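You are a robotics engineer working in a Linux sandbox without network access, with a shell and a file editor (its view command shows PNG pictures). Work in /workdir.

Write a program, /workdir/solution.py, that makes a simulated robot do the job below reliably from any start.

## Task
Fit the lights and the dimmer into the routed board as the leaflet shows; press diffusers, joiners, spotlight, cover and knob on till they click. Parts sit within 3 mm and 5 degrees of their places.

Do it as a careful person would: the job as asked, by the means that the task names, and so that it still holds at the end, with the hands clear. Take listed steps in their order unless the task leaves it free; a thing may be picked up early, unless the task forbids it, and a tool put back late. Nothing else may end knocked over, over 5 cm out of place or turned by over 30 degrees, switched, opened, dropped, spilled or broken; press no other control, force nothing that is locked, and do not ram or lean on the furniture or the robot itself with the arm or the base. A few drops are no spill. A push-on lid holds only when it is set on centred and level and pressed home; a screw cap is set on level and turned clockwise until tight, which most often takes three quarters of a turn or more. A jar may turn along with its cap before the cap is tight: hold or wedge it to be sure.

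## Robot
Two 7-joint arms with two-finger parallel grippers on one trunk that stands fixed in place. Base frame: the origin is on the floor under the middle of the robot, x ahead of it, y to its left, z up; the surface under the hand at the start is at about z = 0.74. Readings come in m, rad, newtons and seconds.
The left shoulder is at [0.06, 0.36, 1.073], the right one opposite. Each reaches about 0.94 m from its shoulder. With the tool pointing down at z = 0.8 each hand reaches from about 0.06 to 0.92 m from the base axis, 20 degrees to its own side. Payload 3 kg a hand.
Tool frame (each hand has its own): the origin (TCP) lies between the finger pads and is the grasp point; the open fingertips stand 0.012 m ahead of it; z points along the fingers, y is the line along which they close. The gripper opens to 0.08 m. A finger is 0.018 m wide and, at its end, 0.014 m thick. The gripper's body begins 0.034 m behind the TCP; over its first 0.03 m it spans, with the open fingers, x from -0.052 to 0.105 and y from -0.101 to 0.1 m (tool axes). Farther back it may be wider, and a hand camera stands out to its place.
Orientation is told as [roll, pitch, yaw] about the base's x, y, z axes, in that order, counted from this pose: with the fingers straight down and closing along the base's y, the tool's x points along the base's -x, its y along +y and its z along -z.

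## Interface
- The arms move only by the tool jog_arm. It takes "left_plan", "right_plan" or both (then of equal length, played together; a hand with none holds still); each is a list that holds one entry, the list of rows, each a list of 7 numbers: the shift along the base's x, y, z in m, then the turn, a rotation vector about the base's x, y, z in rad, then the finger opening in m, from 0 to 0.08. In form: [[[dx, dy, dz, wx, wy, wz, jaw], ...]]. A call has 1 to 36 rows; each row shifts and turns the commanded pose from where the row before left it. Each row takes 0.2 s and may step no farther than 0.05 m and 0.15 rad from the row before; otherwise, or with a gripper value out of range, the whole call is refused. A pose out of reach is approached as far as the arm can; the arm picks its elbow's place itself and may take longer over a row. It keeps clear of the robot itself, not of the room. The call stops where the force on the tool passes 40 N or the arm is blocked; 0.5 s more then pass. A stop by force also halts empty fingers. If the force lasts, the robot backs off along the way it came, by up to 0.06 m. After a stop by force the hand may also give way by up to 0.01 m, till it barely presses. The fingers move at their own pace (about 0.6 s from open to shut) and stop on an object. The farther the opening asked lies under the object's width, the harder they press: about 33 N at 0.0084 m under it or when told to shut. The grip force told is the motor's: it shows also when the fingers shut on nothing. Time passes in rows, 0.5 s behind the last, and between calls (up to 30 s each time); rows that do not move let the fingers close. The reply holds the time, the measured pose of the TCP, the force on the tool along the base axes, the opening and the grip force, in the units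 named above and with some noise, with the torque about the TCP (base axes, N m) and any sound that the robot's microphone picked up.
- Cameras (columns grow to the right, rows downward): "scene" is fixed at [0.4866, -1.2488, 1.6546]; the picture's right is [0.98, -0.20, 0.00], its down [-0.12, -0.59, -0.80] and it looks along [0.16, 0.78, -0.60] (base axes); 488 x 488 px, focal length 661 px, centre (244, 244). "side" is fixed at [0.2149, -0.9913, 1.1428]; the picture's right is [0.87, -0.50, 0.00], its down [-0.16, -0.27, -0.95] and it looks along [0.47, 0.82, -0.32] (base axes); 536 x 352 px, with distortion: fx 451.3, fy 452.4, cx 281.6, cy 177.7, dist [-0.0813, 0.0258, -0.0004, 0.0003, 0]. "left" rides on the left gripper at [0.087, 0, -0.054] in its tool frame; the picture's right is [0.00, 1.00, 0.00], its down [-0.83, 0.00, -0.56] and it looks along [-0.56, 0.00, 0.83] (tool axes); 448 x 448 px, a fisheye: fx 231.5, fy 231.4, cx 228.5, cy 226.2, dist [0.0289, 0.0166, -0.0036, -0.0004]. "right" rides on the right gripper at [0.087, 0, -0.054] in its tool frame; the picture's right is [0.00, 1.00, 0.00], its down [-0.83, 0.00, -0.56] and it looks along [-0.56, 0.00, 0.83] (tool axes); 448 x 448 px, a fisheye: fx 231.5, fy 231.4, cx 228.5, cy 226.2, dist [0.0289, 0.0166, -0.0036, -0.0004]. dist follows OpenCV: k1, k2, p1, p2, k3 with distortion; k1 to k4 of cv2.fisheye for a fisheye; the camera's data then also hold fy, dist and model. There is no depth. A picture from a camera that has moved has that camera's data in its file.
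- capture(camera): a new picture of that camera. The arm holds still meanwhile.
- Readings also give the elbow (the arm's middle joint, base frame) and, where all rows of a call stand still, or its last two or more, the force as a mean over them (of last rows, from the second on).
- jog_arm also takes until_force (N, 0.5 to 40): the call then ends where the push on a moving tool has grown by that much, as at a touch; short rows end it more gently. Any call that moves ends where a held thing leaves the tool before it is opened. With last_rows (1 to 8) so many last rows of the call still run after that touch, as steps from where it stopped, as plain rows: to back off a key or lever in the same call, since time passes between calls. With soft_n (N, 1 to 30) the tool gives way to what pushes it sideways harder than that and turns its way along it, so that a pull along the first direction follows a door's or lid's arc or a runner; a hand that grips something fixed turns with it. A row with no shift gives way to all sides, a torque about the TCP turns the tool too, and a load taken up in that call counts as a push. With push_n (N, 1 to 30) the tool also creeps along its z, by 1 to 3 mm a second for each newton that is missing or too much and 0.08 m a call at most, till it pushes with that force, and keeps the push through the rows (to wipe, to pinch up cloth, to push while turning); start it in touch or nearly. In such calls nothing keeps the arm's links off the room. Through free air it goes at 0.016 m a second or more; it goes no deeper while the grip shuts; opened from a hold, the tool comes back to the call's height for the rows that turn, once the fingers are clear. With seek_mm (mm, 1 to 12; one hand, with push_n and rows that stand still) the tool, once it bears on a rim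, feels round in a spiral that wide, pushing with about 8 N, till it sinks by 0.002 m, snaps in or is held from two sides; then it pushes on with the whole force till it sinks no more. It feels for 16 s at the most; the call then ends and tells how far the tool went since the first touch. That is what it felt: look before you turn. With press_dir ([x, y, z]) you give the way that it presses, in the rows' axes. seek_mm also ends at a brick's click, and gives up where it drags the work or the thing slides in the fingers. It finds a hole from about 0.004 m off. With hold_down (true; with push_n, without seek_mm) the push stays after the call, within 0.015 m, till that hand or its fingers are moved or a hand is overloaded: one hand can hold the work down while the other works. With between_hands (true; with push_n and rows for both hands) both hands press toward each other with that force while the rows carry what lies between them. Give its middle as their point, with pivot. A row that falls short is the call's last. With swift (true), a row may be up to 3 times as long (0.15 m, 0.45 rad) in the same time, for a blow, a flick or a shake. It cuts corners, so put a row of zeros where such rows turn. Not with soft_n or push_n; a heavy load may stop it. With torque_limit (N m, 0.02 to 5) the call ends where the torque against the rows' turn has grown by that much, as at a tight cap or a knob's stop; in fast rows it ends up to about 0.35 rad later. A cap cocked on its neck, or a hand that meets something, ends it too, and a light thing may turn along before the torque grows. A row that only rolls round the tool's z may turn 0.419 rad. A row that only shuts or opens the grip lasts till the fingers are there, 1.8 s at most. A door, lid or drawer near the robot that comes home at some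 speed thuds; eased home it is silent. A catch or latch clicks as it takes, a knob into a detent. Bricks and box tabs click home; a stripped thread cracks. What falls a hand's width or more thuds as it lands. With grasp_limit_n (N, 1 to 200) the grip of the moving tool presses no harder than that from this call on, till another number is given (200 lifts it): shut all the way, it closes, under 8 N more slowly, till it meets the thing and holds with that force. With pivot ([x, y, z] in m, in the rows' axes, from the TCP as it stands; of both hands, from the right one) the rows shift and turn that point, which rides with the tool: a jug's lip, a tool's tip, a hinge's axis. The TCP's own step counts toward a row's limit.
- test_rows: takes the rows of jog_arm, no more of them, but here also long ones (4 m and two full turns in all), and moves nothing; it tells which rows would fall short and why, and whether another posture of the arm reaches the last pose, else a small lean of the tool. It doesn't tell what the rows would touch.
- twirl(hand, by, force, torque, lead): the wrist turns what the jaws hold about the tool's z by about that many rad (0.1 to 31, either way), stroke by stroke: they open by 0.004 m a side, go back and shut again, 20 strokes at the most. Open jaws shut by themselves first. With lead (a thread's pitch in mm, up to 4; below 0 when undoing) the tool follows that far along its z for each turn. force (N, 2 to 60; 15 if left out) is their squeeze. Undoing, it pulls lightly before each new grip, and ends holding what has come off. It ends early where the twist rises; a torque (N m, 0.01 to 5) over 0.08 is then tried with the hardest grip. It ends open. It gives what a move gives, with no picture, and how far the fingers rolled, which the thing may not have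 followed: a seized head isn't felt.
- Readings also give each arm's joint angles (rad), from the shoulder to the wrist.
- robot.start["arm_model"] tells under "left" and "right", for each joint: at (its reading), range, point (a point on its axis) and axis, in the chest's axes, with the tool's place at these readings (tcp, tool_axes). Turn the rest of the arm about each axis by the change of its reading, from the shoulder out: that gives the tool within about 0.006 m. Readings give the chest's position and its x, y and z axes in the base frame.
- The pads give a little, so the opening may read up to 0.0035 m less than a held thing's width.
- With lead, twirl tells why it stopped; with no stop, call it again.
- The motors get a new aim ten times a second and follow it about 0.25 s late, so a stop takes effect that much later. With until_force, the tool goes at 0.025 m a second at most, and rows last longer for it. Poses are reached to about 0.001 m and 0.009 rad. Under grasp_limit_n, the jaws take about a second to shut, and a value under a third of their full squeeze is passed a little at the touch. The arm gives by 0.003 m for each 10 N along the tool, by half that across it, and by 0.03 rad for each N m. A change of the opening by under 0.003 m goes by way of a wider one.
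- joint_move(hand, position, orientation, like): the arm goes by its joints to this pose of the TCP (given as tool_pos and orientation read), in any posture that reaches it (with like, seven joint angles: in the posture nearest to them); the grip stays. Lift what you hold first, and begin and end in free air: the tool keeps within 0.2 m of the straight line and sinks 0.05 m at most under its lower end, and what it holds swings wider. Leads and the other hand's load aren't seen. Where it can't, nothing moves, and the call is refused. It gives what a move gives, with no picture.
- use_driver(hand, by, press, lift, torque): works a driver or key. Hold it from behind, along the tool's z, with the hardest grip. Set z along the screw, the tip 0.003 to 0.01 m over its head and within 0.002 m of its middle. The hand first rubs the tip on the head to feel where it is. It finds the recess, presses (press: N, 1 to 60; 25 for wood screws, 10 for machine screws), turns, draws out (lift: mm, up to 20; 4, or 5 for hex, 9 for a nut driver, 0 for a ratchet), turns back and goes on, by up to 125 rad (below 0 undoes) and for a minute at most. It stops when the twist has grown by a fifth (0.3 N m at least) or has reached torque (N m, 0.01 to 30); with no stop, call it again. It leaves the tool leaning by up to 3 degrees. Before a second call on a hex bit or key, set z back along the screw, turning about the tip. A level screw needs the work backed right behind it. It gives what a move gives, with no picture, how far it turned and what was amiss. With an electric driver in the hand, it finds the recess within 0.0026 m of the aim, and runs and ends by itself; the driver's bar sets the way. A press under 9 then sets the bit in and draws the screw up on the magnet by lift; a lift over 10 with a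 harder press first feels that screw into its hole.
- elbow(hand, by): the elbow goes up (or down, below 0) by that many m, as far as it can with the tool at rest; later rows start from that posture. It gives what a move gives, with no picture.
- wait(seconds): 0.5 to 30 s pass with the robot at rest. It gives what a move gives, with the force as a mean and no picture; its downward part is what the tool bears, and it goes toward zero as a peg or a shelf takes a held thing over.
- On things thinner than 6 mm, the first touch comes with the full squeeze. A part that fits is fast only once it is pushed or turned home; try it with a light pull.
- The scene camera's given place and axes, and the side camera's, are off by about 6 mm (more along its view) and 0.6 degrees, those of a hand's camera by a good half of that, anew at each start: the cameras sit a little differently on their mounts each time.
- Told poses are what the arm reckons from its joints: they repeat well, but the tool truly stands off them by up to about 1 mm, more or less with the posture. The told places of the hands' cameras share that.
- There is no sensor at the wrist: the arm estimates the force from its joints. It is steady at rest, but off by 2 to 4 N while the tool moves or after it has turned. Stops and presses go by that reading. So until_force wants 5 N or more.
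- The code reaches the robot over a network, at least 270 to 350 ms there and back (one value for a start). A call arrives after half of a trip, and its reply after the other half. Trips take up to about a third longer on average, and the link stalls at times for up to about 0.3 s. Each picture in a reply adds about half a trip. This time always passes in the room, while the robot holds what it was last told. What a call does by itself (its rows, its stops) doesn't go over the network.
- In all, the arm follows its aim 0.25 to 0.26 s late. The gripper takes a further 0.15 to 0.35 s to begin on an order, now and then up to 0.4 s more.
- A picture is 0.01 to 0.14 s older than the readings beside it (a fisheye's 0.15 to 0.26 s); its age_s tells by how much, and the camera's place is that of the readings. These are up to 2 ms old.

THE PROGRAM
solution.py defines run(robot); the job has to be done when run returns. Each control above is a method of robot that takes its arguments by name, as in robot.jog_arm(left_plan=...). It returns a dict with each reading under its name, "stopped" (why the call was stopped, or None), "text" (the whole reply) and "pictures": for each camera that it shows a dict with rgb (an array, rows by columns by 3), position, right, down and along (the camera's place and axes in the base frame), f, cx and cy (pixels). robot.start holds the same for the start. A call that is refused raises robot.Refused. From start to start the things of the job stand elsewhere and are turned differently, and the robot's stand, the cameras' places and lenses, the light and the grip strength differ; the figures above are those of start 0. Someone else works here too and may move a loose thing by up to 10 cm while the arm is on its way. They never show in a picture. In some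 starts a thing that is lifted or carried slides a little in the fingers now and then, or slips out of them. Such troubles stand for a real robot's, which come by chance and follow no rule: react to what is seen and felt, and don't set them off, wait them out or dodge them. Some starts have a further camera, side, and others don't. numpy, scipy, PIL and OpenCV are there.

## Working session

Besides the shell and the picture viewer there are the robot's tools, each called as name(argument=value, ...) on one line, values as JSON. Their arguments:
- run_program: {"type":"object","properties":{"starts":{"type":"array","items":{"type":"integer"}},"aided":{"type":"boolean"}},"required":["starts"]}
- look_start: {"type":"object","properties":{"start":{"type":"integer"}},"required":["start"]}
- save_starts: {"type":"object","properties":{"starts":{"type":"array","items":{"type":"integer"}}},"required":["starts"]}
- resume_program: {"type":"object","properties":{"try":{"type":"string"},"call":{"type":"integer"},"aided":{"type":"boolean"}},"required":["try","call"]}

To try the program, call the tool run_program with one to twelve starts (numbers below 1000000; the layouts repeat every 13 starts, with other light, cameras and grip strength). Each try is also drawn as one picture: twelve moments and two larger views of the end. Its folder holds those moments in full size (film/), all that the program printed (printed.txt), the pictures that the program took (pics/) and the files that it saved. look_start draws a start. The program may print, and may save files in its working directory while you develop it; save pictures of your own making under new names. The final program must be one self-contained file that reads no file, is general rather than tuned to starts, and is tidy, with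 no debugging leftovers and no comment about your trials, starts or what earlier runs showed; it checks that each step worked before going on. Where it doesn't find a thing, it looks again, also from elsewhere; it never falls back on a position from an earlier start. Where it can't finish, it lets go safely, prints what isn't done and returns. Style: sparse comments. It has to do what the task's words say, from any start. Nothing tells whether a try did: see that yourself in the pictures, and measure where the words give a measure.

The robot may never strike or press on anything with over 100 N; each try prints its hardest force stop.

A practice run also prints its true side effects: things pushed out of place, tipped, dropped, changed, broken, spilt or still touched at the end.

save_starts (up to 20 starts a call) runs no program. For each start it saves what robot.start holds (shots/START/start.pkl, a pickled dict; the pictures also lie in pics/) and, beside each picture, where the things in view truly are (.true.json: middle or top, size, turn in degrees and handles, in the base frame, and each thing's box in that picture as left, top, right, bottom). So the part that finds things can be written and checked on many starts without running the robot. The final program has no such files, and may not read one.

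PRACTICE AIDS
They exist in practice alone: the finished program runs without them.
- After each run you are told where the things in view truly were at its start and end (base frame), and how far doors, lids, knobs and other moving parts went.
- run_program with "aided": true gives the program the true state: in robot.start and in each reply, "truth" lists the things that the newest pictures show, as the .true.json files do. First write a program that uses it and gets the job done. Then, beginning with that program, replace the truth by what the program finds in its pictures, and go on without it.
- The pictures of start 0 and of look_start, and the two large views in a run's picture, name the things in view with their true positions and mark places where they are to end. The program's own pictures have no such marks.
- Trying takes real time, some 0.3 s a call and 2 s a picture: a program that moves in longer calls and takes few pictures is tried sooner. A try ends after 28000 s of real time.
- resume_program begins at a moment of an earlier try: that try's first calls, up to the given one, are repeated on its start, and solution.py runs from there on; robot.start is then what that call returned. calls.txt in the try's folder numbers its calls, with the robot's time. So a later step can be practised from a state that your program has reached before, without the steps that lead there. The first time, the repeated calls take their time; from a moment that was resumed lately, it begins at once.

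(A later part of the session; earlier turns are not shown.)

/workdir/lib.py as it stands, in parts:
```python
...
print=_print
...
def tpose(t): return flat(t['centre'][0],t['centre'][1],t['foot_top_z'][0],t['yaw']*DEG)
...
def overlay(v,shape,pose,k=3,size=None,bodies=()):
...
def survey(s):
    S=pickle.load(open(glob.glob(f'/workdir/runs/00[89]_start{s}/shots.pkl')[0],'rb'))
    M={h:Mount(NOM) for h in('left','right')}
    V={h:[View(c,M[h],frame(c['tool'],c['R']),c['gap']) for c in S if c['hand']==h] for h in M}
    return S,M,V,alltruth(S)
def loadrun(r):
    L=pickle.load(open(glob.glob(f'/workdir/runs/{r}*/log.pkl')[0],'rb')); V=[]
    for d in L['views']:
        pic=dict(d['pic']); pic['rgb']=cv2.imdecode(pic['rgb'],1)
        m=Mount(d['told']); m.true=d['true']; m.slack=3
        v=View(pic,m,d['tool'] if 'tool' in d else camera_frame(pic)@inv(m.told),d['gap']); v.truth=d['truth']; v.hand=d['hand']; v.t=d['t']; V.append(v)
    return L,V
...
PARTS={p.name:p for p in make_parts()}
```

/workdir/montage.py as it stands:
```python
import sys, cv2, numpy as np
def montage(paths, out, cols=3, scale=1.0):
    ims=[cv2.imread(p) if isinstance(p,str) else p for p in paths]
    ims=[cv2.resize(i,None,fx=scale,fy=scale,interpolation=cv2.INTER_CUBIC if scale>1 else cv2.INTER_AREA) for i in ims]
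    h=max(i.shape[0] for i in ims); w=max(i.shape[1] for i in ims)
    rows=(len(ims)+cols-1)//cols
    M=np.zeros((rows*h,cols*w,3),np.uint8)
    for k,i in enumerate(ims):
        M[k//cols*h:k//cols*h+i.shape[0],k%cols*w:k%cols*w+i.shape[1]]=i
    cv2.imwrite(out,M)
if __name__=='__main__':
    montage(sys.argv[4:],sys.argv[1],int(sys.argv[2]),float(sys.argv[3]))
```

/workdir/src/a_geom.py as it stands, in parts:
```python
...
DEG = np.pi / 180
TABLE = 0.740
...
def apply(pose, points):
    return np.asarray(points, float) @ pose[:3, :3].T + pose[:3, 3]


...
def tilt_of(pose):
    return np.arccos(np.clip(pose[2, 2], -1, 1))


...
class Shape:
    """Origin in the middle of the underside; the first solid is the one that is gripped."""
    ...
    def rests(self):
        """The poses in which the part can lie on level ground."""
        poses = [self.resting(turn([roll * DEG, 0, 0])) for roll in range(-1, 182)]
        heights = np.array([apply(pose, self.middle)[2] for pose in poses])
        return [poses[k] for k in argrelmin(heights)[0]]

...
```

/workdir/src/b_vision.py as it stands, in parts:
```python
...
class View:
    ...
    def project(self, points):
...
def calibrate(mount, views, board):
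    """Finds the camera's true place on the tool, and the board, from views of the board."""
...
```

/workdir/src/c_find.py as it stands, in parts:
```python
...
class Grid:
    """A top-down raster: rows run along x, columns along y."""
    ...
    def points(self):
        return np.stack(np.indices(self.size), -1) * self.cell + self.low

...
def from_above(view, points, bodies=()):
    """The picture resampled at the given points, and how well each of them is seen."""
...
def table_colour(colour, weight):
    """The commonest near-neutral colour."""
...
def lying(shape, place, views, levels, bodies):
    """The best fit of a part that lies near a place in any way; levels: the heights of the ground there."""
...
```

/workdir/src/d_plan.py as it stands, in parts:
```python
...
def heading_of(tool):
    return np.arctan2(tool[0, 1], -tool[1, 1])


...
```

```bash
cd /workdir && grep -E "==|lying|blob|gripped|not f|no grip|slipped|\[right|\[left|fell" runs/016*/log.txt | cut -c1-190
```

```text
long light bar 0.73; long diffuser 0.57; medium light bar 0.76; medium diffuser 0.64; short light bar 0.75; short diffuser 0.63; spotlight 0.74; dimmer cover 0.6; dimmer module 0.67; joiner 
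  92.7   v14 gripped medium light bar q 0.70 seen 0.49 at [0.8232, 0.1656, 0.74] yaw 5.1 truth d [ 0.2  0.5 -0. ] tilt 0/0
   blob 0.60 0.696 0.228
 126.1   v16 lying medium light bar sup 0.72 ev 134 at [0.695, 0.229, 0.759] levels [0.7400000095367432, 0.7570000290870667, 0.7540000081062317] truth d [-0.1 -0.7  0.3] tilt 13/13
 126.1 == stand up joiner L c2.0 lean 0 (0.600 -0.083 h55)>- strain 0.00 0.00
 137.5   v21 gripped joiner q 0.77 seen 0.62 at [0.5999, -0.0835, 0.7403] yaw -0.0 truth d [-0.1 -1.4  0.3] tilt 0/0
   blob 0.69 0.634 -0.080
 173.3   v23 lying joiner sup 0.52 ev 46 at [0.63, -0.091, 0.756] levels [0.7400000095367432] truth d [0.1 0.  0.6] tilt 90/90
 173.3 == stand up joiner R c2.0 lean 0 (0.678 -0.450 h108)>- strain 0.00 0.00
 191.1   v28 gripped joiner q 0.64 seen 0.60 at [0.679, -0.4503, 0.7404] yaw 0.0 truth d [ 1.  -0.3  0.4] tilt 0/0
   blob 0.83 0.578 0.078
 224.4   v30 lying joiner sup 0.56 ev 45 at [0.576, 0.079, 0.755] levels [0.7400000095367432] truth d [-0.7 -0.2  0.3] tilt 90/90
 224.4 no grip medium diffuser
 224.4 == stand up short diffuser L c2.0 lean 0 (0.651 0.264 h-163)>- strain 0.00 0.00
 241.8   v35 gripped short diffuser q 0.64 seen 0.38 at [0.6515, 0.264, 0.7402] yaw 16.9 truth d [0.5 0.  0.7] tilt 0/0
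   blob 0.83 0.806 0.062
 282.6   v37 lying short diffuser sup 0.55 ev 80 at [0.806, 0.063, 0.771] levels [0.7639999985694885, 0.7540000081062317] truth d [ 1.4 -0.2 -0.6] tilt 90/0
 282.6 == stand up joiner R c2.0 lean 0 (0.626 -0.190 h-142)>- strain 0.00 0.00
 301.6   v42 gripped joiner q 0.79 seen 0.60 at [0.6262, -0.19, 0.7407] yaw -0.0 truth d [0.2 0.9 0.7] tilt 0/0
   blob 0.53 0.754 0.062
 343.3   v44 lying joiner sup 0.70 ev 108 at [0.753, 0.063, 0.775] levels [0.7639999985694885, 0.7540000081062317] truth d [-0.1  0.3  0.1] tilt 0/0
 343.3 == stand up dimmer knob R c2.2 lean 20 (0.854 -0.454 h127)>- strain 0.23 0.00
 357.9   v49 gripped dimmer knob q 0.60 seen 0.48 at [0.8545, -0.4553, 0.7406] yaw 0.0 truth d [ 0.5 -0.3  0.6] tilt 0/0
   blob 0.12 0.726 0.096
 399.2   v51 lying dimmer knob sup 0.66 ev 61 at [0.727, 0.09, 0.763] levels [0.7540000081062317, 0.7639999985694885] truth d [-0.2 -0.5 -0.1] tilt 0/0
 399.2 == stand up spotlight R c2.2 lean 20 (0.861 -0.264 h168)>- strain 0.01 0.00
 418.3   v56 gripped spotlight q 0.56 seen 0.59 at [0.8616, -0.2646, 0.7403] yaw 0.0 truth d [ 1.7 -0.7  0.3] tilt 0/1
   blob 0.87 0.608 0.034
 450.1   v58 lying spotlight sup 0.43 ev 18 at [0.607, 0.033, 0.751] levels [0.7400000095367432] truth d [-0.2 -0.5 -0.2] tilt 180/180
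 450.1 == stand up dimmer module R c2.0 lean 0 (0.764 -0.285 h-176)>- strain 0.00 0.00
 461.9   v63 gripped dimmer module q 0.79 seen 0.66 at [0.7647, -0.285, 0.7404] yaw 4.3 truth d [ 0.6 -0.   0.4] tilt 0/0
   blob 0.81 0.648 -0.228
 490.4   v65 lying dimmer module sup 0.70 ev 189 at [0.648, -0.229, 0.75] levels [0.7400000095367432, 0.7639999985694885] truth d [-0.2  0.   0.2] tilt 0/0
 490.4 == stand up dimmer cover R c2.0 lean 0 (0.684 -0.348 h-95)>- strain 0.00 0.00
 502.6   v70 gripped dimmer cover q 0.83 seen 0.69 at [0.6843, -0.3477, 0.7403] yaw 85.4 truth d [-0.7  0.3 -0.2] tilt 0/0
   blob 0.54 0.704 -0.056
 537.0   v72 lying dimmer cover sup 0.80 ev 193 at [0.704, -0.058, 0.772] levels [0.7639999985694885, 0.7540000081062317] truth d [ 0.1 -0.   0.8] tilt 0/0
 537.0 == stand up long light bar L c2.3 lean 20 (0.877 0.338 h160)>- strain 0.30 0.00
 556.6   v77 gripped long light bar q 0.52 seen 0.73 at [0.8779, 0.3375, 0.7396] yaw 160.2 truth d [-0.  -0.5 -0.4] tilt 0/0
   blob 0.81 0.782 -0.058
 601.7   v79 lying long light bar sup 0.74 ev 276 at [0.781, -0.066, 0.772] levels [0.7639999985694885, 0.7540000081062317, 0.781000018119812] truth d [ 0.1 -0.  -0.1] tilt 0/0
 601.7 == stand up long diffuser L c2.0 lean 0 (0.768 0.205 h-178)>- strain 0.00 0.00
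 615.0   v84 gripped long diffuser q 0.82 seen 0.42 at [0.7688, 0.2047, 0.7399] yaw 1.7 truth d [-0.2 -0.3  0.4] tilt 0/0
 625.9    [left]  ['heard: thud, thud'] [0.692, -0.008, 0.886] F [-2.8 -1.4 -1.3]
   blob 0.73 0.656 0.032
 651.0   v86 lying long diffuser sup 0.62 ev 157 at [0.657, 0.031, 0.749] levels [0.7400000095367432, 0.7639999985694885] truth d [ 0.1 -0.6  0.1] tilt 90/96
 651.0 == stand up short light bar L c2.0 lean 0 (0.716 0.374 h156)>- strain 0.00 0.00
 664.9   v91 gripped short light bar q 0.74 seen 0.64 at [0.7161, 0.3729, 0.7395] yaw 65.8 truth d [ 0.1 -0.1 -0.5] tilt 0/1
   blob 0.71 0.776 0.128
 697.7   v93 lying short light bar sup 0.79 ev 160 at [0.777, 0.125, 0.772] levels [0.7639999985694885, 0.7400000095367432] truth d [ 0.4  0.  -0.1] tilt 0/0
 697.7 == stand up medium light bar L c2.2 lean 10 (0.695 0.230 h85)>- strain 0.00 0.00
   blob 0.82 0.696 0.252
 729.8   v99 lying medium light bar sup 0.77 ev 194 at [0.696, 0.252, 0.748] levels [0.7400000095367432] truth d [-0.   0.5 -0.1] tilt 0/0
 729.8 no grip joiner
 729.8 no grip medium diffuser
 729.8 == stand up short diffuser L c3.1 lean 15 (0.805 0.064 h56)>- strain 0.96 0.00
 739.4   v104 gripped short diffuser q 0.50 seen 0.56 at [0.8009, 0.0642, 0.764] yaw 55.0 truth d [-2.1 -0.8 -0.5] tilt 90/0
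   blob 0.74 0.692 0.080
 769.0   v106 lying short diffuser sup 0.72 ev 107 at [0.692, 0.081, 0.773] levels [0.7639999985694885, 0.7540000081062317, 0.7549999952316284] truth d [-0.4 -0.1  0.2] tilt 180/180
 769.0 == stand up joiner L c2.0 lean 0 (0.751 0.060 h-3)>- strain 0.00 0.00
 780.2   v111 gripped joiner q 0.22 seen 0.30 at [0.7503, 0.0603, 0.7642] yaw 0.0 truth d [-0.7  0.4  0.2] tilt 0/0
   blob 0.77 0.714 0.346
 823.0   v113 lying joiner sup 0.68 ev 105 at [0.712, 0.346, 0.752] levels [0.7400000095367432] truth d [-0.2 -0.2  0.5] tilt 0/0
   blob 0.68 0.676 0.144
 846.8   v117 lying joiner sup 0.28 ev -17 at [0.68, 0.143, 0.778] levels [0.7400000095367432, 0.7639999985694885, 0.7549999952316284] truth d [103.3  63.8  23.2] tilt 90/97
   blob 0.71 0.548 0.232
 871.5   v121 lying joiner sup 0.30 ev -12 at [0.541, 0.233, 0.755] levels [0.7400000095367432] truth d [-36.1 154.1   0.1] tilt 90/90
   blob 0.26 0.714 0.292
 904.4   v126 lying joiner sup 0.35 ev 0 at [0.71, 0.287, 0.749] levels [0.7400000095367432, 0.7559999823570251] truth d [ -2.3 -58.7  -2. ] tilt 0/119
   blob 0.35 0.658 0.420
 936.9   v130 lying joiner sup 0.28 ev -15 at [0.652, 0.43, 0.755] levels [0.7400000095367432] truth d [-59.8  83.8   4.1] tilt 0/90
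   blob 0.30 0.688 0.422
 968.0   v134 lying joiner sup 0.24 ev -22 at [0.69, 0.43, 0.755] levels [0.7400000095367432] truth d [-22.1  84.2   4.2] tilt 0/90
   blob 0.73 0.706 0.146
1000.7   v139 lying joiner sup 0.24 ev -23 at [0.705, 0.144, 0.775] levels [0.7400000095367432, 0.7639999985694885] truth d [128.   65.1  20.1] tilt 90/96
   blob 0.72 0.738 0.146
1025.1   v143 lying joiner sup 0.26 ev -19 at [0.734, 0.143, 0.778] levels [0.7400000095367432, 0.7639999985694885] truth d [157.   64.5  23.3] tilt 90/99
   blob 0.69 0.762 0.156
1049.8   v147 lying joiner sup 0.20 ev -35 at [0.765, 0.154, 0.751] levels [0.7400000095367432] truth d [  52.9 -191.8    0. ] tilt 0/180
   blob 0.68 0.804 0.418
1083.9   v152 lying joiner sup 0.19 ev -38 at [0.798, 0.425, 0.755] levels [0.7400000095367432] truth d [86.1 78.6  4.1] tilt 0/90
   blob 0.77 0.834 0.418
1107.6   v156 lying joiner sup 0.20 ev -32 at [0.836, 0.41, 0.755] levels [0.7400000095367432] truth d [124.1  63.5   4.1] tilt 0/90
   blob 0.62 0.774 0.418
1132.1   v160 lying joiner sup 0.21 ev -31 at [0.775, 0.409, 0.755] levels [0.7400000095367432] truth d [63.2 63.5  4.1] tilt 0/90
   blob 0.49 0.720 0.412
1165.5   v165 lying joiner sup 0.21 ev -28 at [0.727, 0.418, 0.755] levels [0.7400000095367432] truth d [14.9 71.8  4.2] tilt 0/90
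   blob 0.58 0.580 0.416
1189.1   v169 lying joiner sup 0.23 ev -26 at [0.577, 0.419, 0.755] levels [0.7400000095367432] truth d [-134.9   73.     4.4] tilt 0/90
   blob 0.46 0.608 0.416
1220.3   v173 lying joiner sup 0.19 ev -39 at [0.603, 0.419, 0.755] levels [0.7400000095367432] truth d [-108.5   72.8    4. ] tilt 0/90
   blob 0.43 0.632 0.078
1250.4   v178 lying joiner sup 0.27 ev -18 at [0.635, 0.064, 0.744] levels [0.7400000095367432, 0.7549999952316284, 0.7580000162124634] truth d [ 58.2 -15.3 -11. ] tilt 90/172
   blob 0.33 0.764 0.114
1283.0   v182 lying joiner sup 0.38 ev 7 at [0.758, 0.123, 0.774] levels [0.7639999985694885, 0.7540000081062317, 0.7400000095367432] truth d [180.9  43.7  18.5] tilt 90/169
   blob 0.40 0.730 0.048
1308.0   v186 lying joiner sup 0.36 ev 1 at [0.721, 0.048, 0.762] levels [0.7639999985694885, 0.7540000081062317, 0.7760000228881836] truth d [144.3 -31.2   7.1] tilt 90/147
   blob 0.53 0.722 0.124
1341.3   v191 lying joiner sup 0.40 ev 10 at [0.731, 0.121, 0.768] levels [0.7639999985694885, 0.7400000095367432, 0.7540000081062317] truth d [154.2  41.7  12.8] tilt 90/89
   blob 0.44 0.770 0.138
1373.5   v195 lying joiner sup 0.32 ev -6 at [0.757, 0.126, 0.76] levels [0.7400000095367432, 0.7639999985694885] truth d [179.8  47.2   4.9] tilt 90/116
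   blob 0.37 0.724 0.168
1398.2   v199 lying joiner sup 0.11 ev -54 at [0.719, 0.167, 0.755] levels [0.7400000095367432] truth d [141.8  88.4   0.1] tilt 90/90
   blob 0.64 0.774 -0.222
1436.4   v204 lying joiner sup 0.18 ev -36 at [0.77, -0.226, 0.783] levels [0.7400000095367432, 0.7639999985694885] truth d [-243.5  -51.5  768.2] tilt 90/103
   blob 0.65 0.742 -0.222
1462.1   v208 lying joiner sup 0.25 ev -22 at [0.746, -0.221, 0.781] levels [0.7400000095367432, 0.7639999985694885] truth d [-267.2  -46.6  765.8] tilt 90/97
   blob 0.58 0.834 -0.220
1496.4   v212 lying joiner sup 0.23 ev -25 at [0.832, -0.214, 0.781] levels [0.7400000095367432, 0.7639999985694885] truth d [-180.9  -39.9  766.2] tilt 90/106
   blob 0.51 0.730 -0.318
1525.5   v217 lying joiner sup 0.08 ev -59 at [0.723, -0.317, 0.755] levels [0.7400000095367432] truth d [-290.  -143.3  740.2] tilt 90/90
   blob 0.50 0.744 -0.292
1550.1   v221 lying joiner sup 0.07 ev -60 at [0.737, -0.292, 0.755] levels [0.7400000095367432] truth d [-275.7 -118.   740.2] tilt 90/90
   blob 0.36 0.682 -0.218
1574.6   v225 lying joiner sup 0.26 ev -20 at [0.68, -0.218, 0.751] levels [0.7400000095367432, 0.7639999985694885, 0.7599999904632568] truth d [ 102.9 -296.8   -4.4] tilt 90/92
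   blob 0.71 0.668 -0.636
1600.4   v230 lying joiner sup 0.22 ev -29 at [0.666, -0.645, 0.751] levels [0.7400000095367432] truth d [-346.8 -470.6  736. ] tilt 90/180
   blob 0.68 0.708 -0.650
1624.1   v234 lying joiner sup 0.24 ev -24 at [0.712, -0.655, 0.751] levels [0.7400000095367432] truth d [-300.9 -481.3  736. ] tilt 90/180
   blob 0.20 0.882 -0.376
1643.8   v238 lying joiner sup 0.07 ev -58 at [0.886, -0.378, 0.755] levels [0.7400000095367432] truth d [-127.2 -203.6  740.1] tilt 90/90
   blob 0.48 0.806 -0.524
1671.4   v243 lying joiner sup 0.13 ev -9 at [0.805, -0.521, 0.869] levels [0.7400000095367432, 0.8500000238418579] truth d [-207.5 -346.9  854.2] tilt 90/89
   blob 0.35 0.544 -0.424
1695.2   v247 lying joiner sup 0.23 ev -28 at [0.538, -0.418, 0.755] levels [0.7400000095367432] truth d [ -38.8 -496.6    0.2] tilt 90/90
   blob 0.46 0.808 -0.626
1701.0    [right] stopped in row 19 (right hand): the force on the tool passed its limit at 60 N (the readin ['stopped in row 19 (right hand): the force on the tool passed its limit at 60 N 
fell short right [-16.1  17.7   1.5   0.6   0.9   2.9] [-0.264, 1.026, -0.188, 1.105, 0.192, 1.045, 1.581]
fell short right [ 0.4  0.6  4.2 -0.2 -0.6 -0.1] [-0.162, 1.154, -0.442, 0.934, 0.449, 1.124, 1.543]
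1740.8   v251 lying joiner sup 0.25 ev -5 at [0.809, -0.623, 0.866] levels [0.7400000095367432, 0.8500000238418579] truth d [-203.8 -448.6  850.8] tilt 90/91
1740.8 not found joiner
1740.8 == stand up dimmer knob L c4.0 lean 0 (0.727 0.089 h62)>- strain 0.00 0.00
1758.6   v256 gripped dimmer knob q 0.54 seen 0.46 at [0.7259, 0.0886, 0.7541] yaw -0.0 truth d [-1.  -1.4  0.1] tilt 0/0
   blob 0.54 0.774 0.096
1790.5   v258 lying dimmer knob sup 0.70 ev 69 at [0.773, 0.094, 0.773] levels [0.7540000081062317, 0.7639999985694885] truth d [ 0.6 -0.3  0.2] tilt 0/0
1790.5 == stand up spotlight L c5.0 lean 0 (0.604 0.037 h-175)>- strain 0.00 0.00
1801.2   v263 gripped spotlight q 0.44 seen 0.50 at [0.6155, 0.0348, 0.7631] yaw -0.0 truth d [9.1 0.7 1.1] tilt 180/178
   blob 0.54 0.792 -0.192
1826.3   v265 lying short light bar sup 0.62 ev 76 at [0.789, -0.201, 0.756] levels [0.7639999985694885, 0.7400000095367432, 0.7540000081062317] truth d [  11.8 -325.7  -16.3] tilt 0/83
   blob 0.56 0.730 -0.194
1859.9   v269 lying spotlight sup 0.42 ev 16 at [0.727, -0.188, 0.784] levels [0.7639999985694885, 0.7400000095367432, 0.7540000081062317] truth d [ -11.5 -149.9    4.3] tilt 137/67
   blob 0.55 0.850 -0.190
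1874.8   v273 lying spotlight sup 0.71 ev 100 at [0.854, -0.195, 0.767] levels [0.7639999985694885, 0.7540000081062317, 0.7400000095367432] truth d [ 115.  -157.2  -12.8] tilt 137/74
1874.8 == stand up dimmer module R c2.0 lean 0 (0.647 -0.229 h-125)>- strain 0.00 0.00
1897.1   v278 gripped dimmer module q 0.70 seen 0.67 at [0.6476, -0.2287, 0.7404] yaw 54.9 truth d [0.6 0.2 0.4] tilt 0/0
1901.3    [right] stopped in row 14 (right hand): the held thing left the tool; the commanded pose is now th ['stopped in row 14 (right hand): the held thing left the tool; the commanded pos
1901.3 slipped
   blob 0.72 0.722 -0.136
1923.5   v280 lying dimmer module sup 0.70 ev 181 at [0.722, -0.135, 0.774] levels [0.7639999985694885, 0.7540000081062317] truth d [ 0.3 -0.4  0.3] tilt 0/0
```

```bash
cd /workdir && grep -A3 "^1701" runs/016*/log.txt | cut -c1-400; cat > t10.py <<'E'
from lib import *
L,V=loadrun('016')
ims=[]
for i in (242,243,250,251,252,253,36,37,38,39,40,264):
    print(i,V[i].tool[:3,3],round(heading_of(V[i].tool)/DEG))
    ims.append(V[i].rgb[:,:,::-1].astype(np.uint8))
montage(ims,'v/a.png',4)
E
python t10.py
```

```text
1701.0    [right] stopped in row 19 (right hand): the force on the tool passed its limit at 60 N (the readin ['stopped in row 19 (right hand): the force on the tool passed its limit at 60 N (the readings are from after the stop); the commanded pose is now the measured on'] [0.771, -0.645, 0.83] F [-2.   8.4  3.9]
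fell short right [-16.1  17.7   1.5   0.6   0.9   2.9] [-0.264, 1.026, -0.188, 1.105, 0.192, 1.045, 1.581]
fell short right [ 0.4  0.6  4.2 -0.2 -0.6 -0.1] [-0.162, 1.154, -0.442, 0.934, 0.449, 1.124, 1.543]
1740.8   v251 lying joiner sup 0.25 ev -5 at [0.809, -0.623, 0.866] levels [0.7400000095367432, 0.8500000238418579] truth d [-203.8 -448.6  850.8] tilt 90/91
242 [ 0.66 -0.42  0.88] -105
243 [ 0.81 -0.44  0.78] -90
250 [ 0.56 -0.42  0.81] -180
251 [ 0.79 -0.66  0.83] 60
252 [ 0.76 -0.61  0.82] -15
253 [ 0.75 -0.68  0.78] 45
36 [0.8  0.15 0.88] -90
37 [0.79 0.07 0.82] 150
38 [0.81 0.15 0.81] -90
39 [0.77 0.08 0.86] -30
40 [0.75 0.   0.82] 45
264 [ 0.69 -0.08  0.88] 30
```

View /workdir/v/a.png

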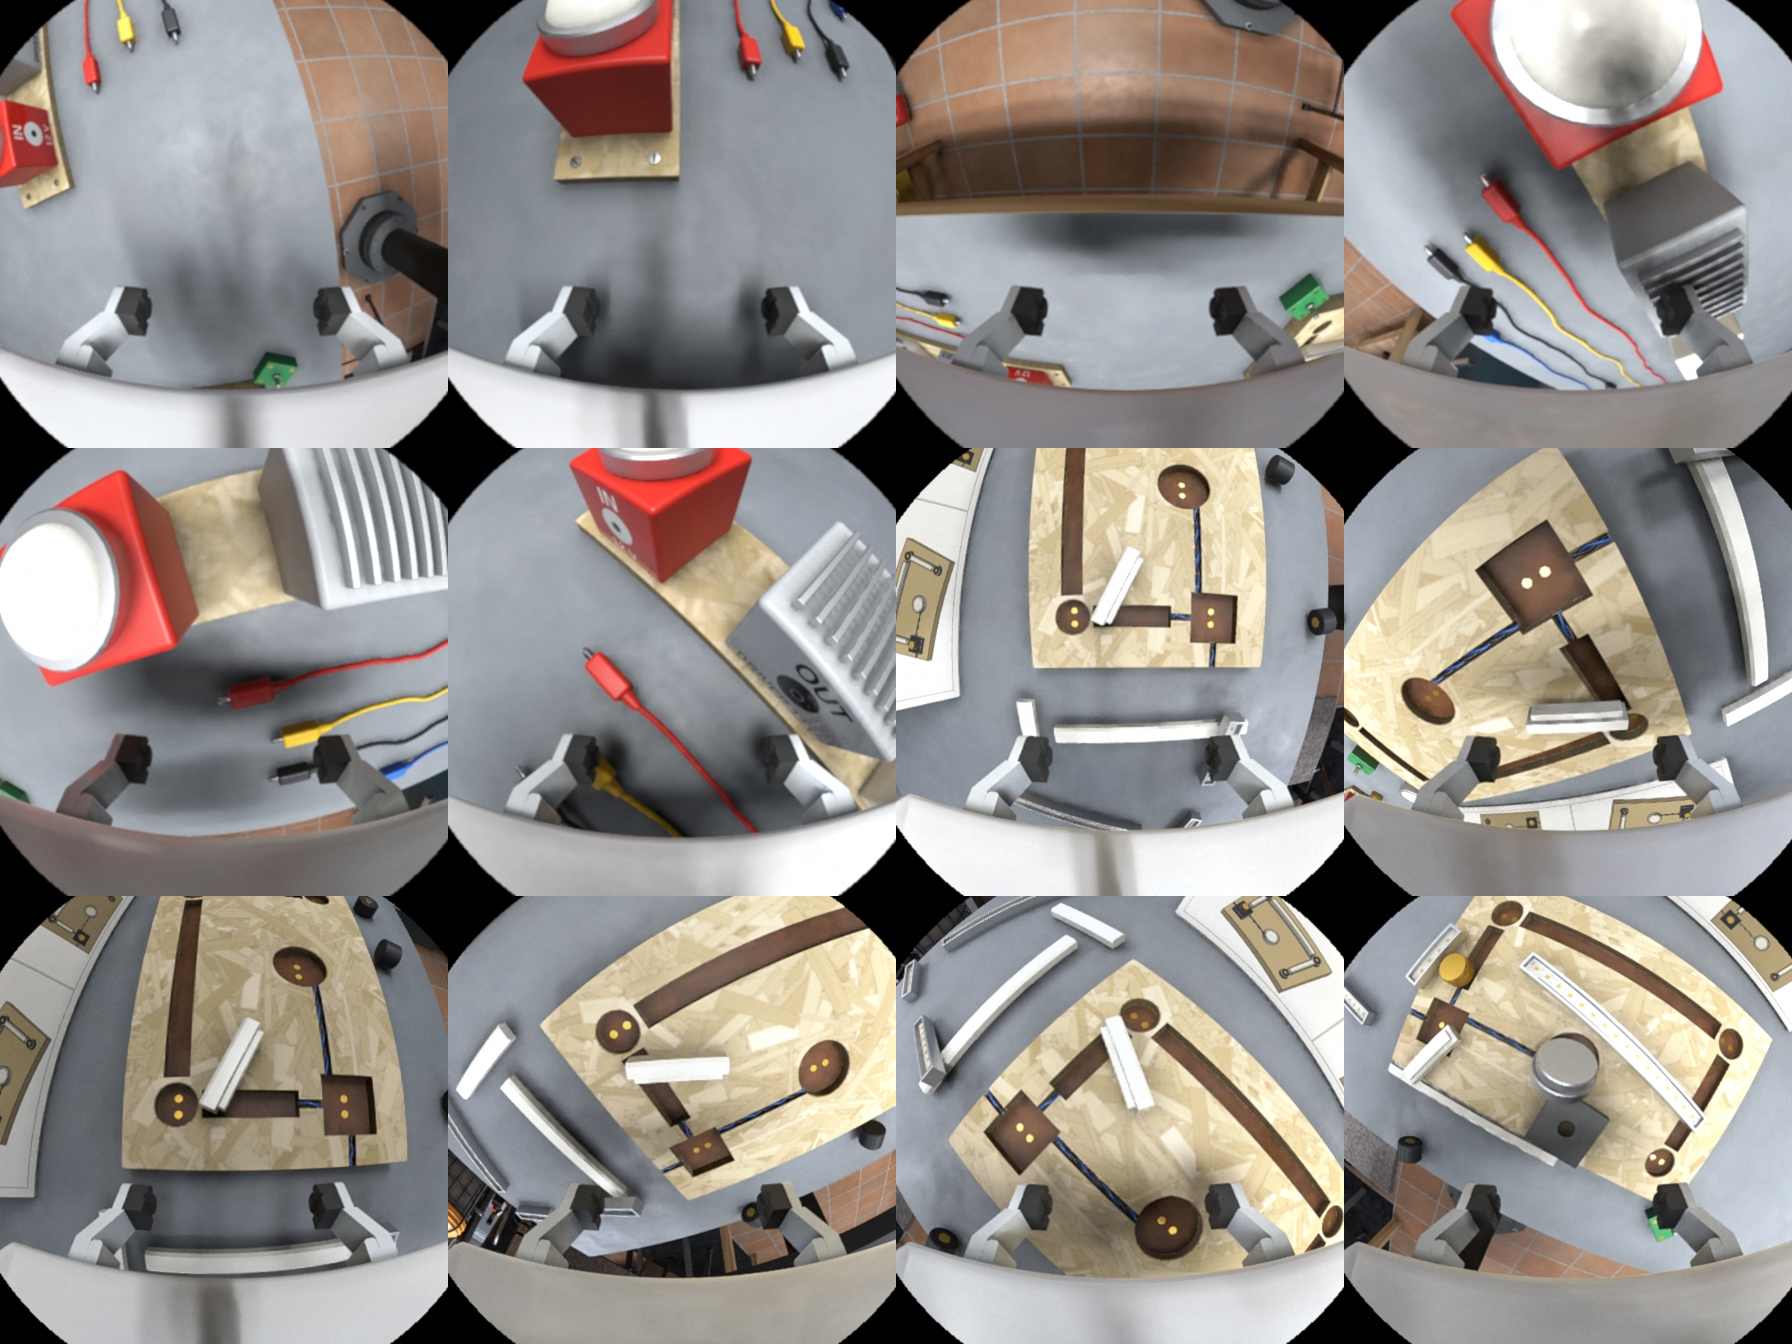

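```bash
cd /workdir && cat > t10.py <<'E'
from lib import *
ims=[]
g=Grid((0.45,-0.95),(1.15,0.65),0.003)
for s in range(13,26):
    S,M,V,T=survey(s); b=tpose([t for t in T if 'board' in t['name']][0])
    for h in M: B=calibrate(M[h],V[h][1:],b)
    vs=V['left'][1:]+V['right'][1:]
    pts=np.dstack([g.points(),np.full(g.size,TABLE+0.01)]); acc=0;tot=1e-9
    for v in vs:
        c,w=from_above(v,pts); w=w**3; acc=acc+c*w[...,None]; tot=tot+w
    im=(acc/tot[...,None]).clip(0,255).astype(np.uint8)[::-1,::-1,::-1].copy()
    for y in (-.8,-.6,-.4,0,.4): 
        c=int(g.size[1]-(y+.95)/.003); cv2.line(im,(c,0),(c,8),(0,0,255),2)
    cv2.putText(im,str(s-13),(5,20),0,.7,(0,255,255),2); ims.append(im)
montage(ims,'v/a.png',3)
E
python t10.py
```

```text
(no output)
```

View /workdir/v/a.png

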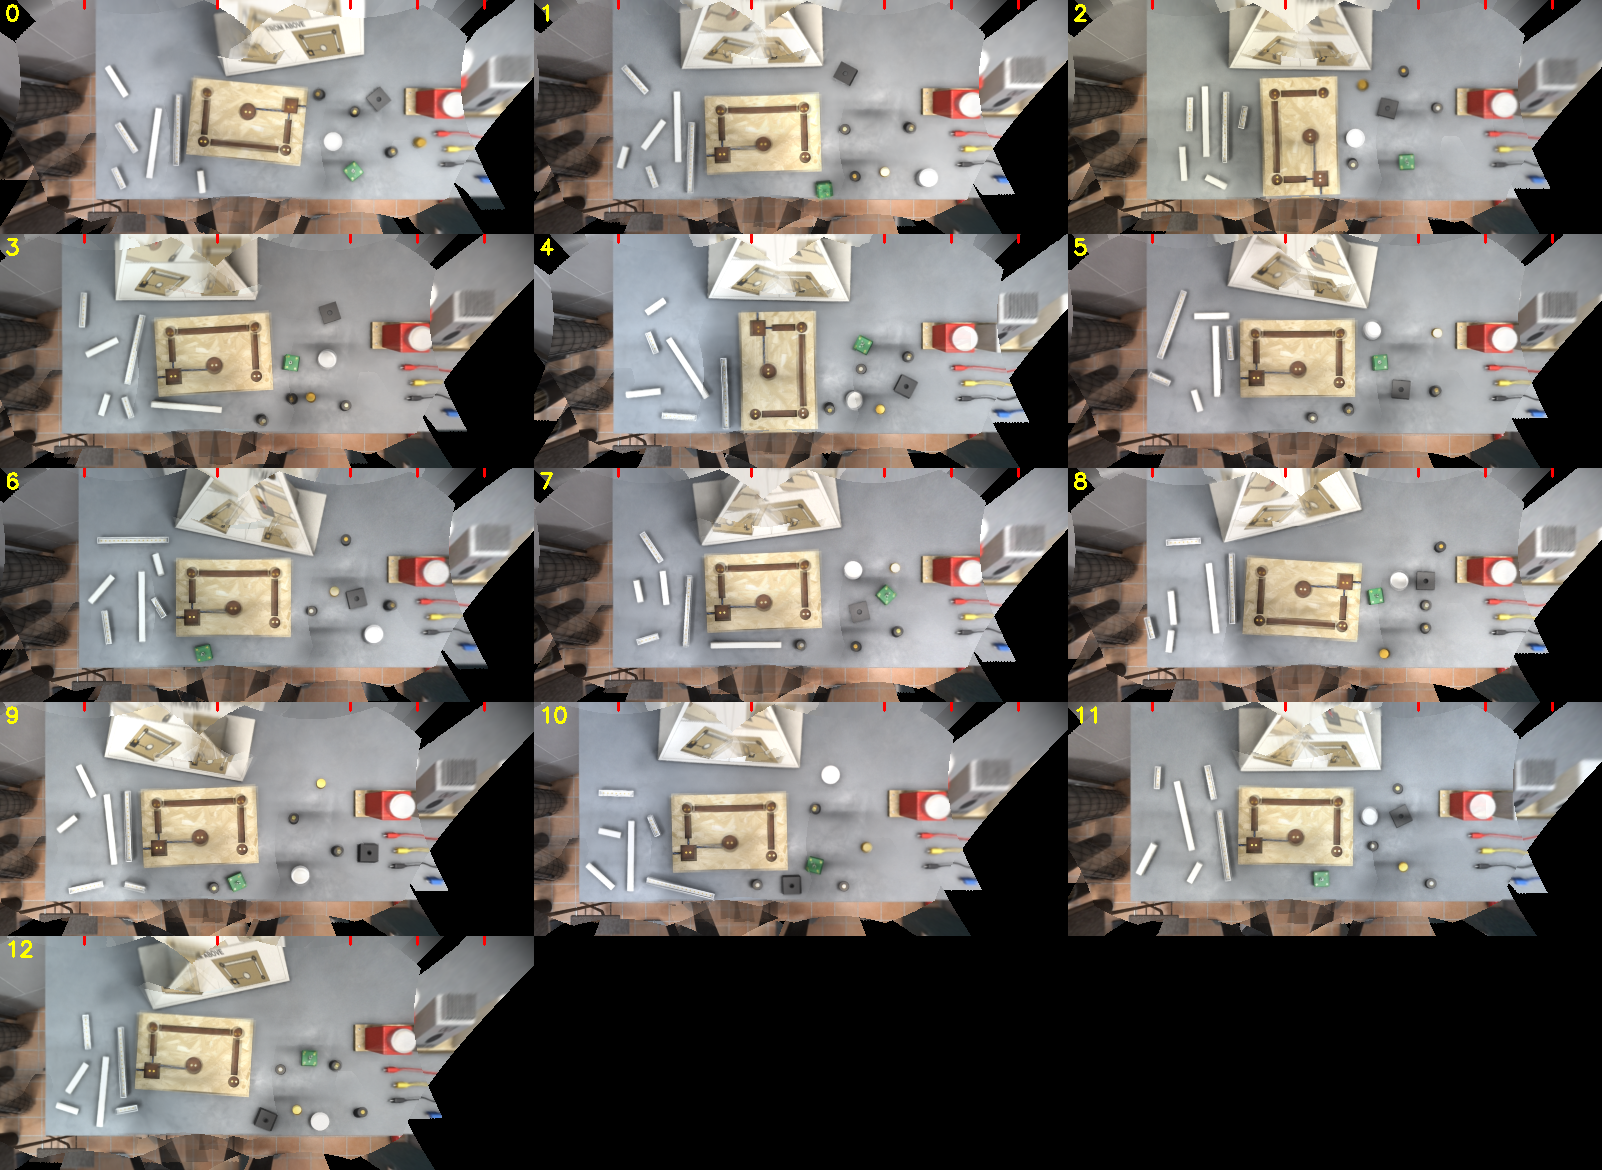

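```bash
cd /workdir && cat > t12.py <<'E'
from lib import *
import sys
def cases(runs):
    for r in runs:
        L,V=loadrun(r)
        for d in L['lost']:
            if not isinstance(d,dict): continue
            vs=[V[i] for i in d['views']]; p=PARTS[d['name']]
            ts=[t for v in vs for t in v.truth or [] if t['name'].endswith(d['name'])]
            t=min(ts,key=lambda t:norm(np.array(t['centre'][:2])-d['place'][:2,3]),default=None)
            real=t is not None and norm(np.array(t['centre'][:2])-d['place'][:2,3])<0.03
            yield r,d,vs,p,(t if real else None),V
if __name__=='__main__':
  for r,d,vs,p,t,V in cases(sys.argv[1:]):
    sh=p.shape; out=[]
    pts=apply(d['pose'],sh.middle+0.6*(sh.skin-sh.middle))
    cols=[]
    for v in vs:
        grey=table_colour(v.rgb+4,v.open*1.0)
        c,w=from_above(v,pts[None]); cols.append(np.log(c/grey)[w>0])
    cols=np.vstack(cols); hue=cols-cols.mean(1,keepdims=True)
    if t:
      for rest in sh.rests():
        s2=Shape.__new__(Shape); s2.__dict__=dict(sh.__dict__); s2.rests=lambda:[rest]
        fs=[lying(s2,d['place'],vs,[l],d['bodies']) for l in d['levels']]; f=max(fs,key=lambda f:f.evidence)
        out.append('%d: %.0f %.2f'%(tilt_of(rest)/DEG,f.evidence,f.support))
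    print(d['views'][0],d['name'],t and t['tilt'],'|',' | '.join(out),' ptp',np.percentile(np.ptp(hue,axis=1),[25,50,75]),np.median(cols,0))
E
python t12.py 016
```

```text
16 medium light bar 13 | 0: 23 0.42 | 89: 23 0.46 | 180: 27 0.53  ptp [0.05 0.07 0.08] [0.18 0.14 0.09]
23 joiner 90 | 0: -63 0.15 | 89: 45 0.52 | 180: -35 0.20  ptp [0.02 0.04 0.06] [-0.97 -0.98 -1.  ]
30 joiner 90 | 0: -40 0.22 | 89: 45 0.56 | 180: -9 0.31  ptp [0.02 0.03 0.05] [-1.01 -1.02 -1.06]
37 short diffuser 90 | 0: 80 0.54 | 50: 34 0.44 | 89: 77 0.56 | 135: 30 0.43 | 180: 37 0.45  ptp [0.09 0.1  0.11] [0.55 0.52 0.46]
44 joiner 0 | 0: 109 0.70 | 89: -13 0.29 | 180: 72 0.68  ptp [0.06 0.07 0.22] [-0.31 -0.41 -0.55]
51 dimmer knob 0 | 0: 61 0.66 | 89: -12 0.29 | 180: -31 0.24  ptp [0.7  0.91 1.08] [ 0.64  0.51 -0.26]
58 spotlight 180 | 0: -3 0.34 | 73: -27 0.24 | 89: -29 0.22 | 180: 18 0.43  ptp [0.06 0.07 0.08] [0.37 0.34 0.3 ]
65 dimmer module 0 | 0: 189 0.70 | 89: -50 0.22 | 136: -32 0.26 | 180: -34 0.25  ptp [0.43 0.55 0.72] [-0.73 -0.19 -0.6 ]
72 dimmer cover 0 | 0: 193 0.80 | 89: -85 0.18 | 180: 93 0.50  ptp [0.04 0.05 0.06] [-0.72 -0.75 -0.77]
79 long light bar 0 | 0: 276 0.74 | 89: 106 0.63 | 180: 68 0.66  ptp [0.07 0.08 0.09] [0.5  0.47 0.42]
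86 long diffuser 90 | 0: 130 0.55 | 50: 79 0.47 | 89: 135 0.58 | 135: 34 0.41 | 180: 47 0.43  ptp [0.08 0.1  0.12] [0.45 0.42 0.35]
93 short light bar 0 | 0: 160 0.79 | 89: 41 0.52 | 180: 48 0.69  ptp [0.06 0.08 0.11] [ 0.09  0.06 -0.03]
99 medium light bar 0 | 0: 194 0.77 | 89: 55 0.55 | 180: 71 0.71  ptp [0.06 0.07 0.08] [0.23 0.2  0.15]
106 short diffuser 180 | 0: 48 0.51 | 50: 27 0.44 | 89: 29 0.45 | 135: 22 0.43 | 180: 107 0.72  ptp [0.1  0.11 0.12] [0.43 0.39 0.31]
113 joiner 0 | 0: 105 0.68 | 89: -26 0.24 | 180: 77 0.69  ptp [0.05 0.07 0.13] [-0.56 -0.6  -0.63]
117 joiner None |   ptp [0.01 0.04 0.22] [-0.27 -0.35 -0.4 ]
121 joiner None |   ptp [0.31 0.46 0.54] [ 0.02 -0.21 -0.38]
126 joiner None |   ptp [0.02 0.07 0.09] [-0.07 -0.09 -0.11]
130 joiner None |   ptp [0.29 0.5  0.58] [-0.   -0.29 -0.45]
134 joiner None |   ptp [0.33 0.48 0.57] [ 0.05 -0.25 -0.46]
139 joiner None |   ptp [0.01 0.02 0.03] [-0.57 -0.61 -0.67]
143 joiner None |   ptp [0.01 0.02 0.2 ] [-0.24 -0.28 -0.32]
147 joiner None |   ptp [0.01 0.02 0.04] [-0.55 -0.54 -0.55]
152 joiner None |   ptp [0.14 0.4  0.52] [ 0.02 -0.22 -0.4 ]
156 joiner None |   ptp [0.   0.01 0.01] [0.04 0.01 0.01]
160 joiner None |   ptp [0.01 0.01 0.01] [-0.02 -0.06 -0.06]
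165 joiner None |   ptp [0.01 0.05 0.46] [-0.2  -0.33 -0.44]
169 joiner None |   ptp [0.01 0.41 0.57] [ 0.1  -0.01 -0.13]
173 joiner None |   ptp [0.01 0.14 0.5 ] [ 0.   -0.19 -0.32]
178 joiner None |   ptp [0.01 0.01 0.02] [-0.14 -0.14 -0.14]
182 joiner None |   ptp [0.1  0.27 0.37] [ 0.14  0.07 -0.13]
186 joiner None |   ptp [0.31 0.35 0.39] [ 0.24  0.12 -0.11]
191 joiner None |   ptp [0.3  0.34 0.39] [ 0.15  0.04 -0.17]
195 joiner None |   ptp [0.04 0.09 0.36] [-0.05 -0.16 -0.34]
199 joiner None |   ptp [0.   0.01 0.01] [-0.17 -0.17 -0.16]
204 joiner None |   ptp [0.   0.01 0.05] [-0.46 -0.49 -0.49]
208 joiner None |   ptp [0.01 0.02 0.24] [-0.56 -0.65 -0.87]
212 joiner None |   ptp [0.01 0.1  0.36] [-0.34 -0.38 -0.41]
217 joiner None |   ptp [0.01 0.01 0.01] [-0.32 -0.32 -0.32]
221 joiner None |   ptp [0.01 0.01 0.01] [-0.28 -0.28 -0.27]
225 joiner None |   ptp [0.03 0.14 0.45] [-1.   -0.97 -1.12]
230 joiner None |   ptp [0.01 0.02 0.04] [-0.82 -0.84 -0.84]
234 joiner None |   ptp [0.03 1.13 1.53] [-0.58 -0.65 -1.16]
238 joiner None |   ptp [0.   0.01 0.01] [0.05 0.06 0.06]
243 joiner None |   ptp [0.01 0.01 0.25] [-0.01 -0.02 -0.02]
247 joiner None |   ptp [0.38 0.49 0.57] [-0.11 -0.39 -0.58]
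251 joiner None |   ptp [0.01 0.01 0.04] [-0.13 -0.16 -0.16]
258 dimmer knob 0 | 0: 70 0.70 | 89: 8 0.39 | 180: 18 0.41  ptp [1.06 1.14 1.24] [ 0.24 -0.02 -0.88]
265 short light bar None |   ptp [0.32 0.35 0.36] [0.39 0.29 0.06]
269 spotlight None |   ptp [0.32 0.35 0.39] [0.36 0.27 0.04]
273 spotlight None |   ptp [0.35 0.36 0.37] [0.44 0.32 0.09]
280 dimmer module 0 | 0: 181 0.70 | 89: -40 0.25 | 136: -4 0.34 | 180: -12 0.31  ptp [0.33 0.5  0.56] [-0.75 -0.31 -0.71]
```

```bash
cd /workdir && cat > t10.py <<'E'
from t12 import *
ims=[]
for r,d,vs,p,t,V in cases(['016']):
    if d['views'][0] in (37,106):
        sh=p.shape
        rest=sh.rests()[2 if d['views'][0]==37 else 4]
        s2=Shape.__new__(Shape); s2.__dict__=dict(sh.__dict__); s2.rests=lambda:[rest]
        f=lying(s2,d['place'],vs,d['levels'][:1],d['bodies'])
        for v in vs:
            c=v.project(apply(f.pose,sh.middle))
            im=cv2.getRectSubPix(v.rgb[:,:,::-1].copy(),(110,110),(float(c[0]),float(c[1])))
            im=((im-120)*1.9).clip(0,255).astype(np.uint8)
            ims.append(cv2.resize(im,None,fx=4,fy=4,interpolation=cv2.INTER_CUBIC))
        for v in vs: ims.append(overlay(v,sh,f.pose,4,440))
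montage(ims,'v/a.png',4)
E
python t10.py
```

```text
(no output)
```

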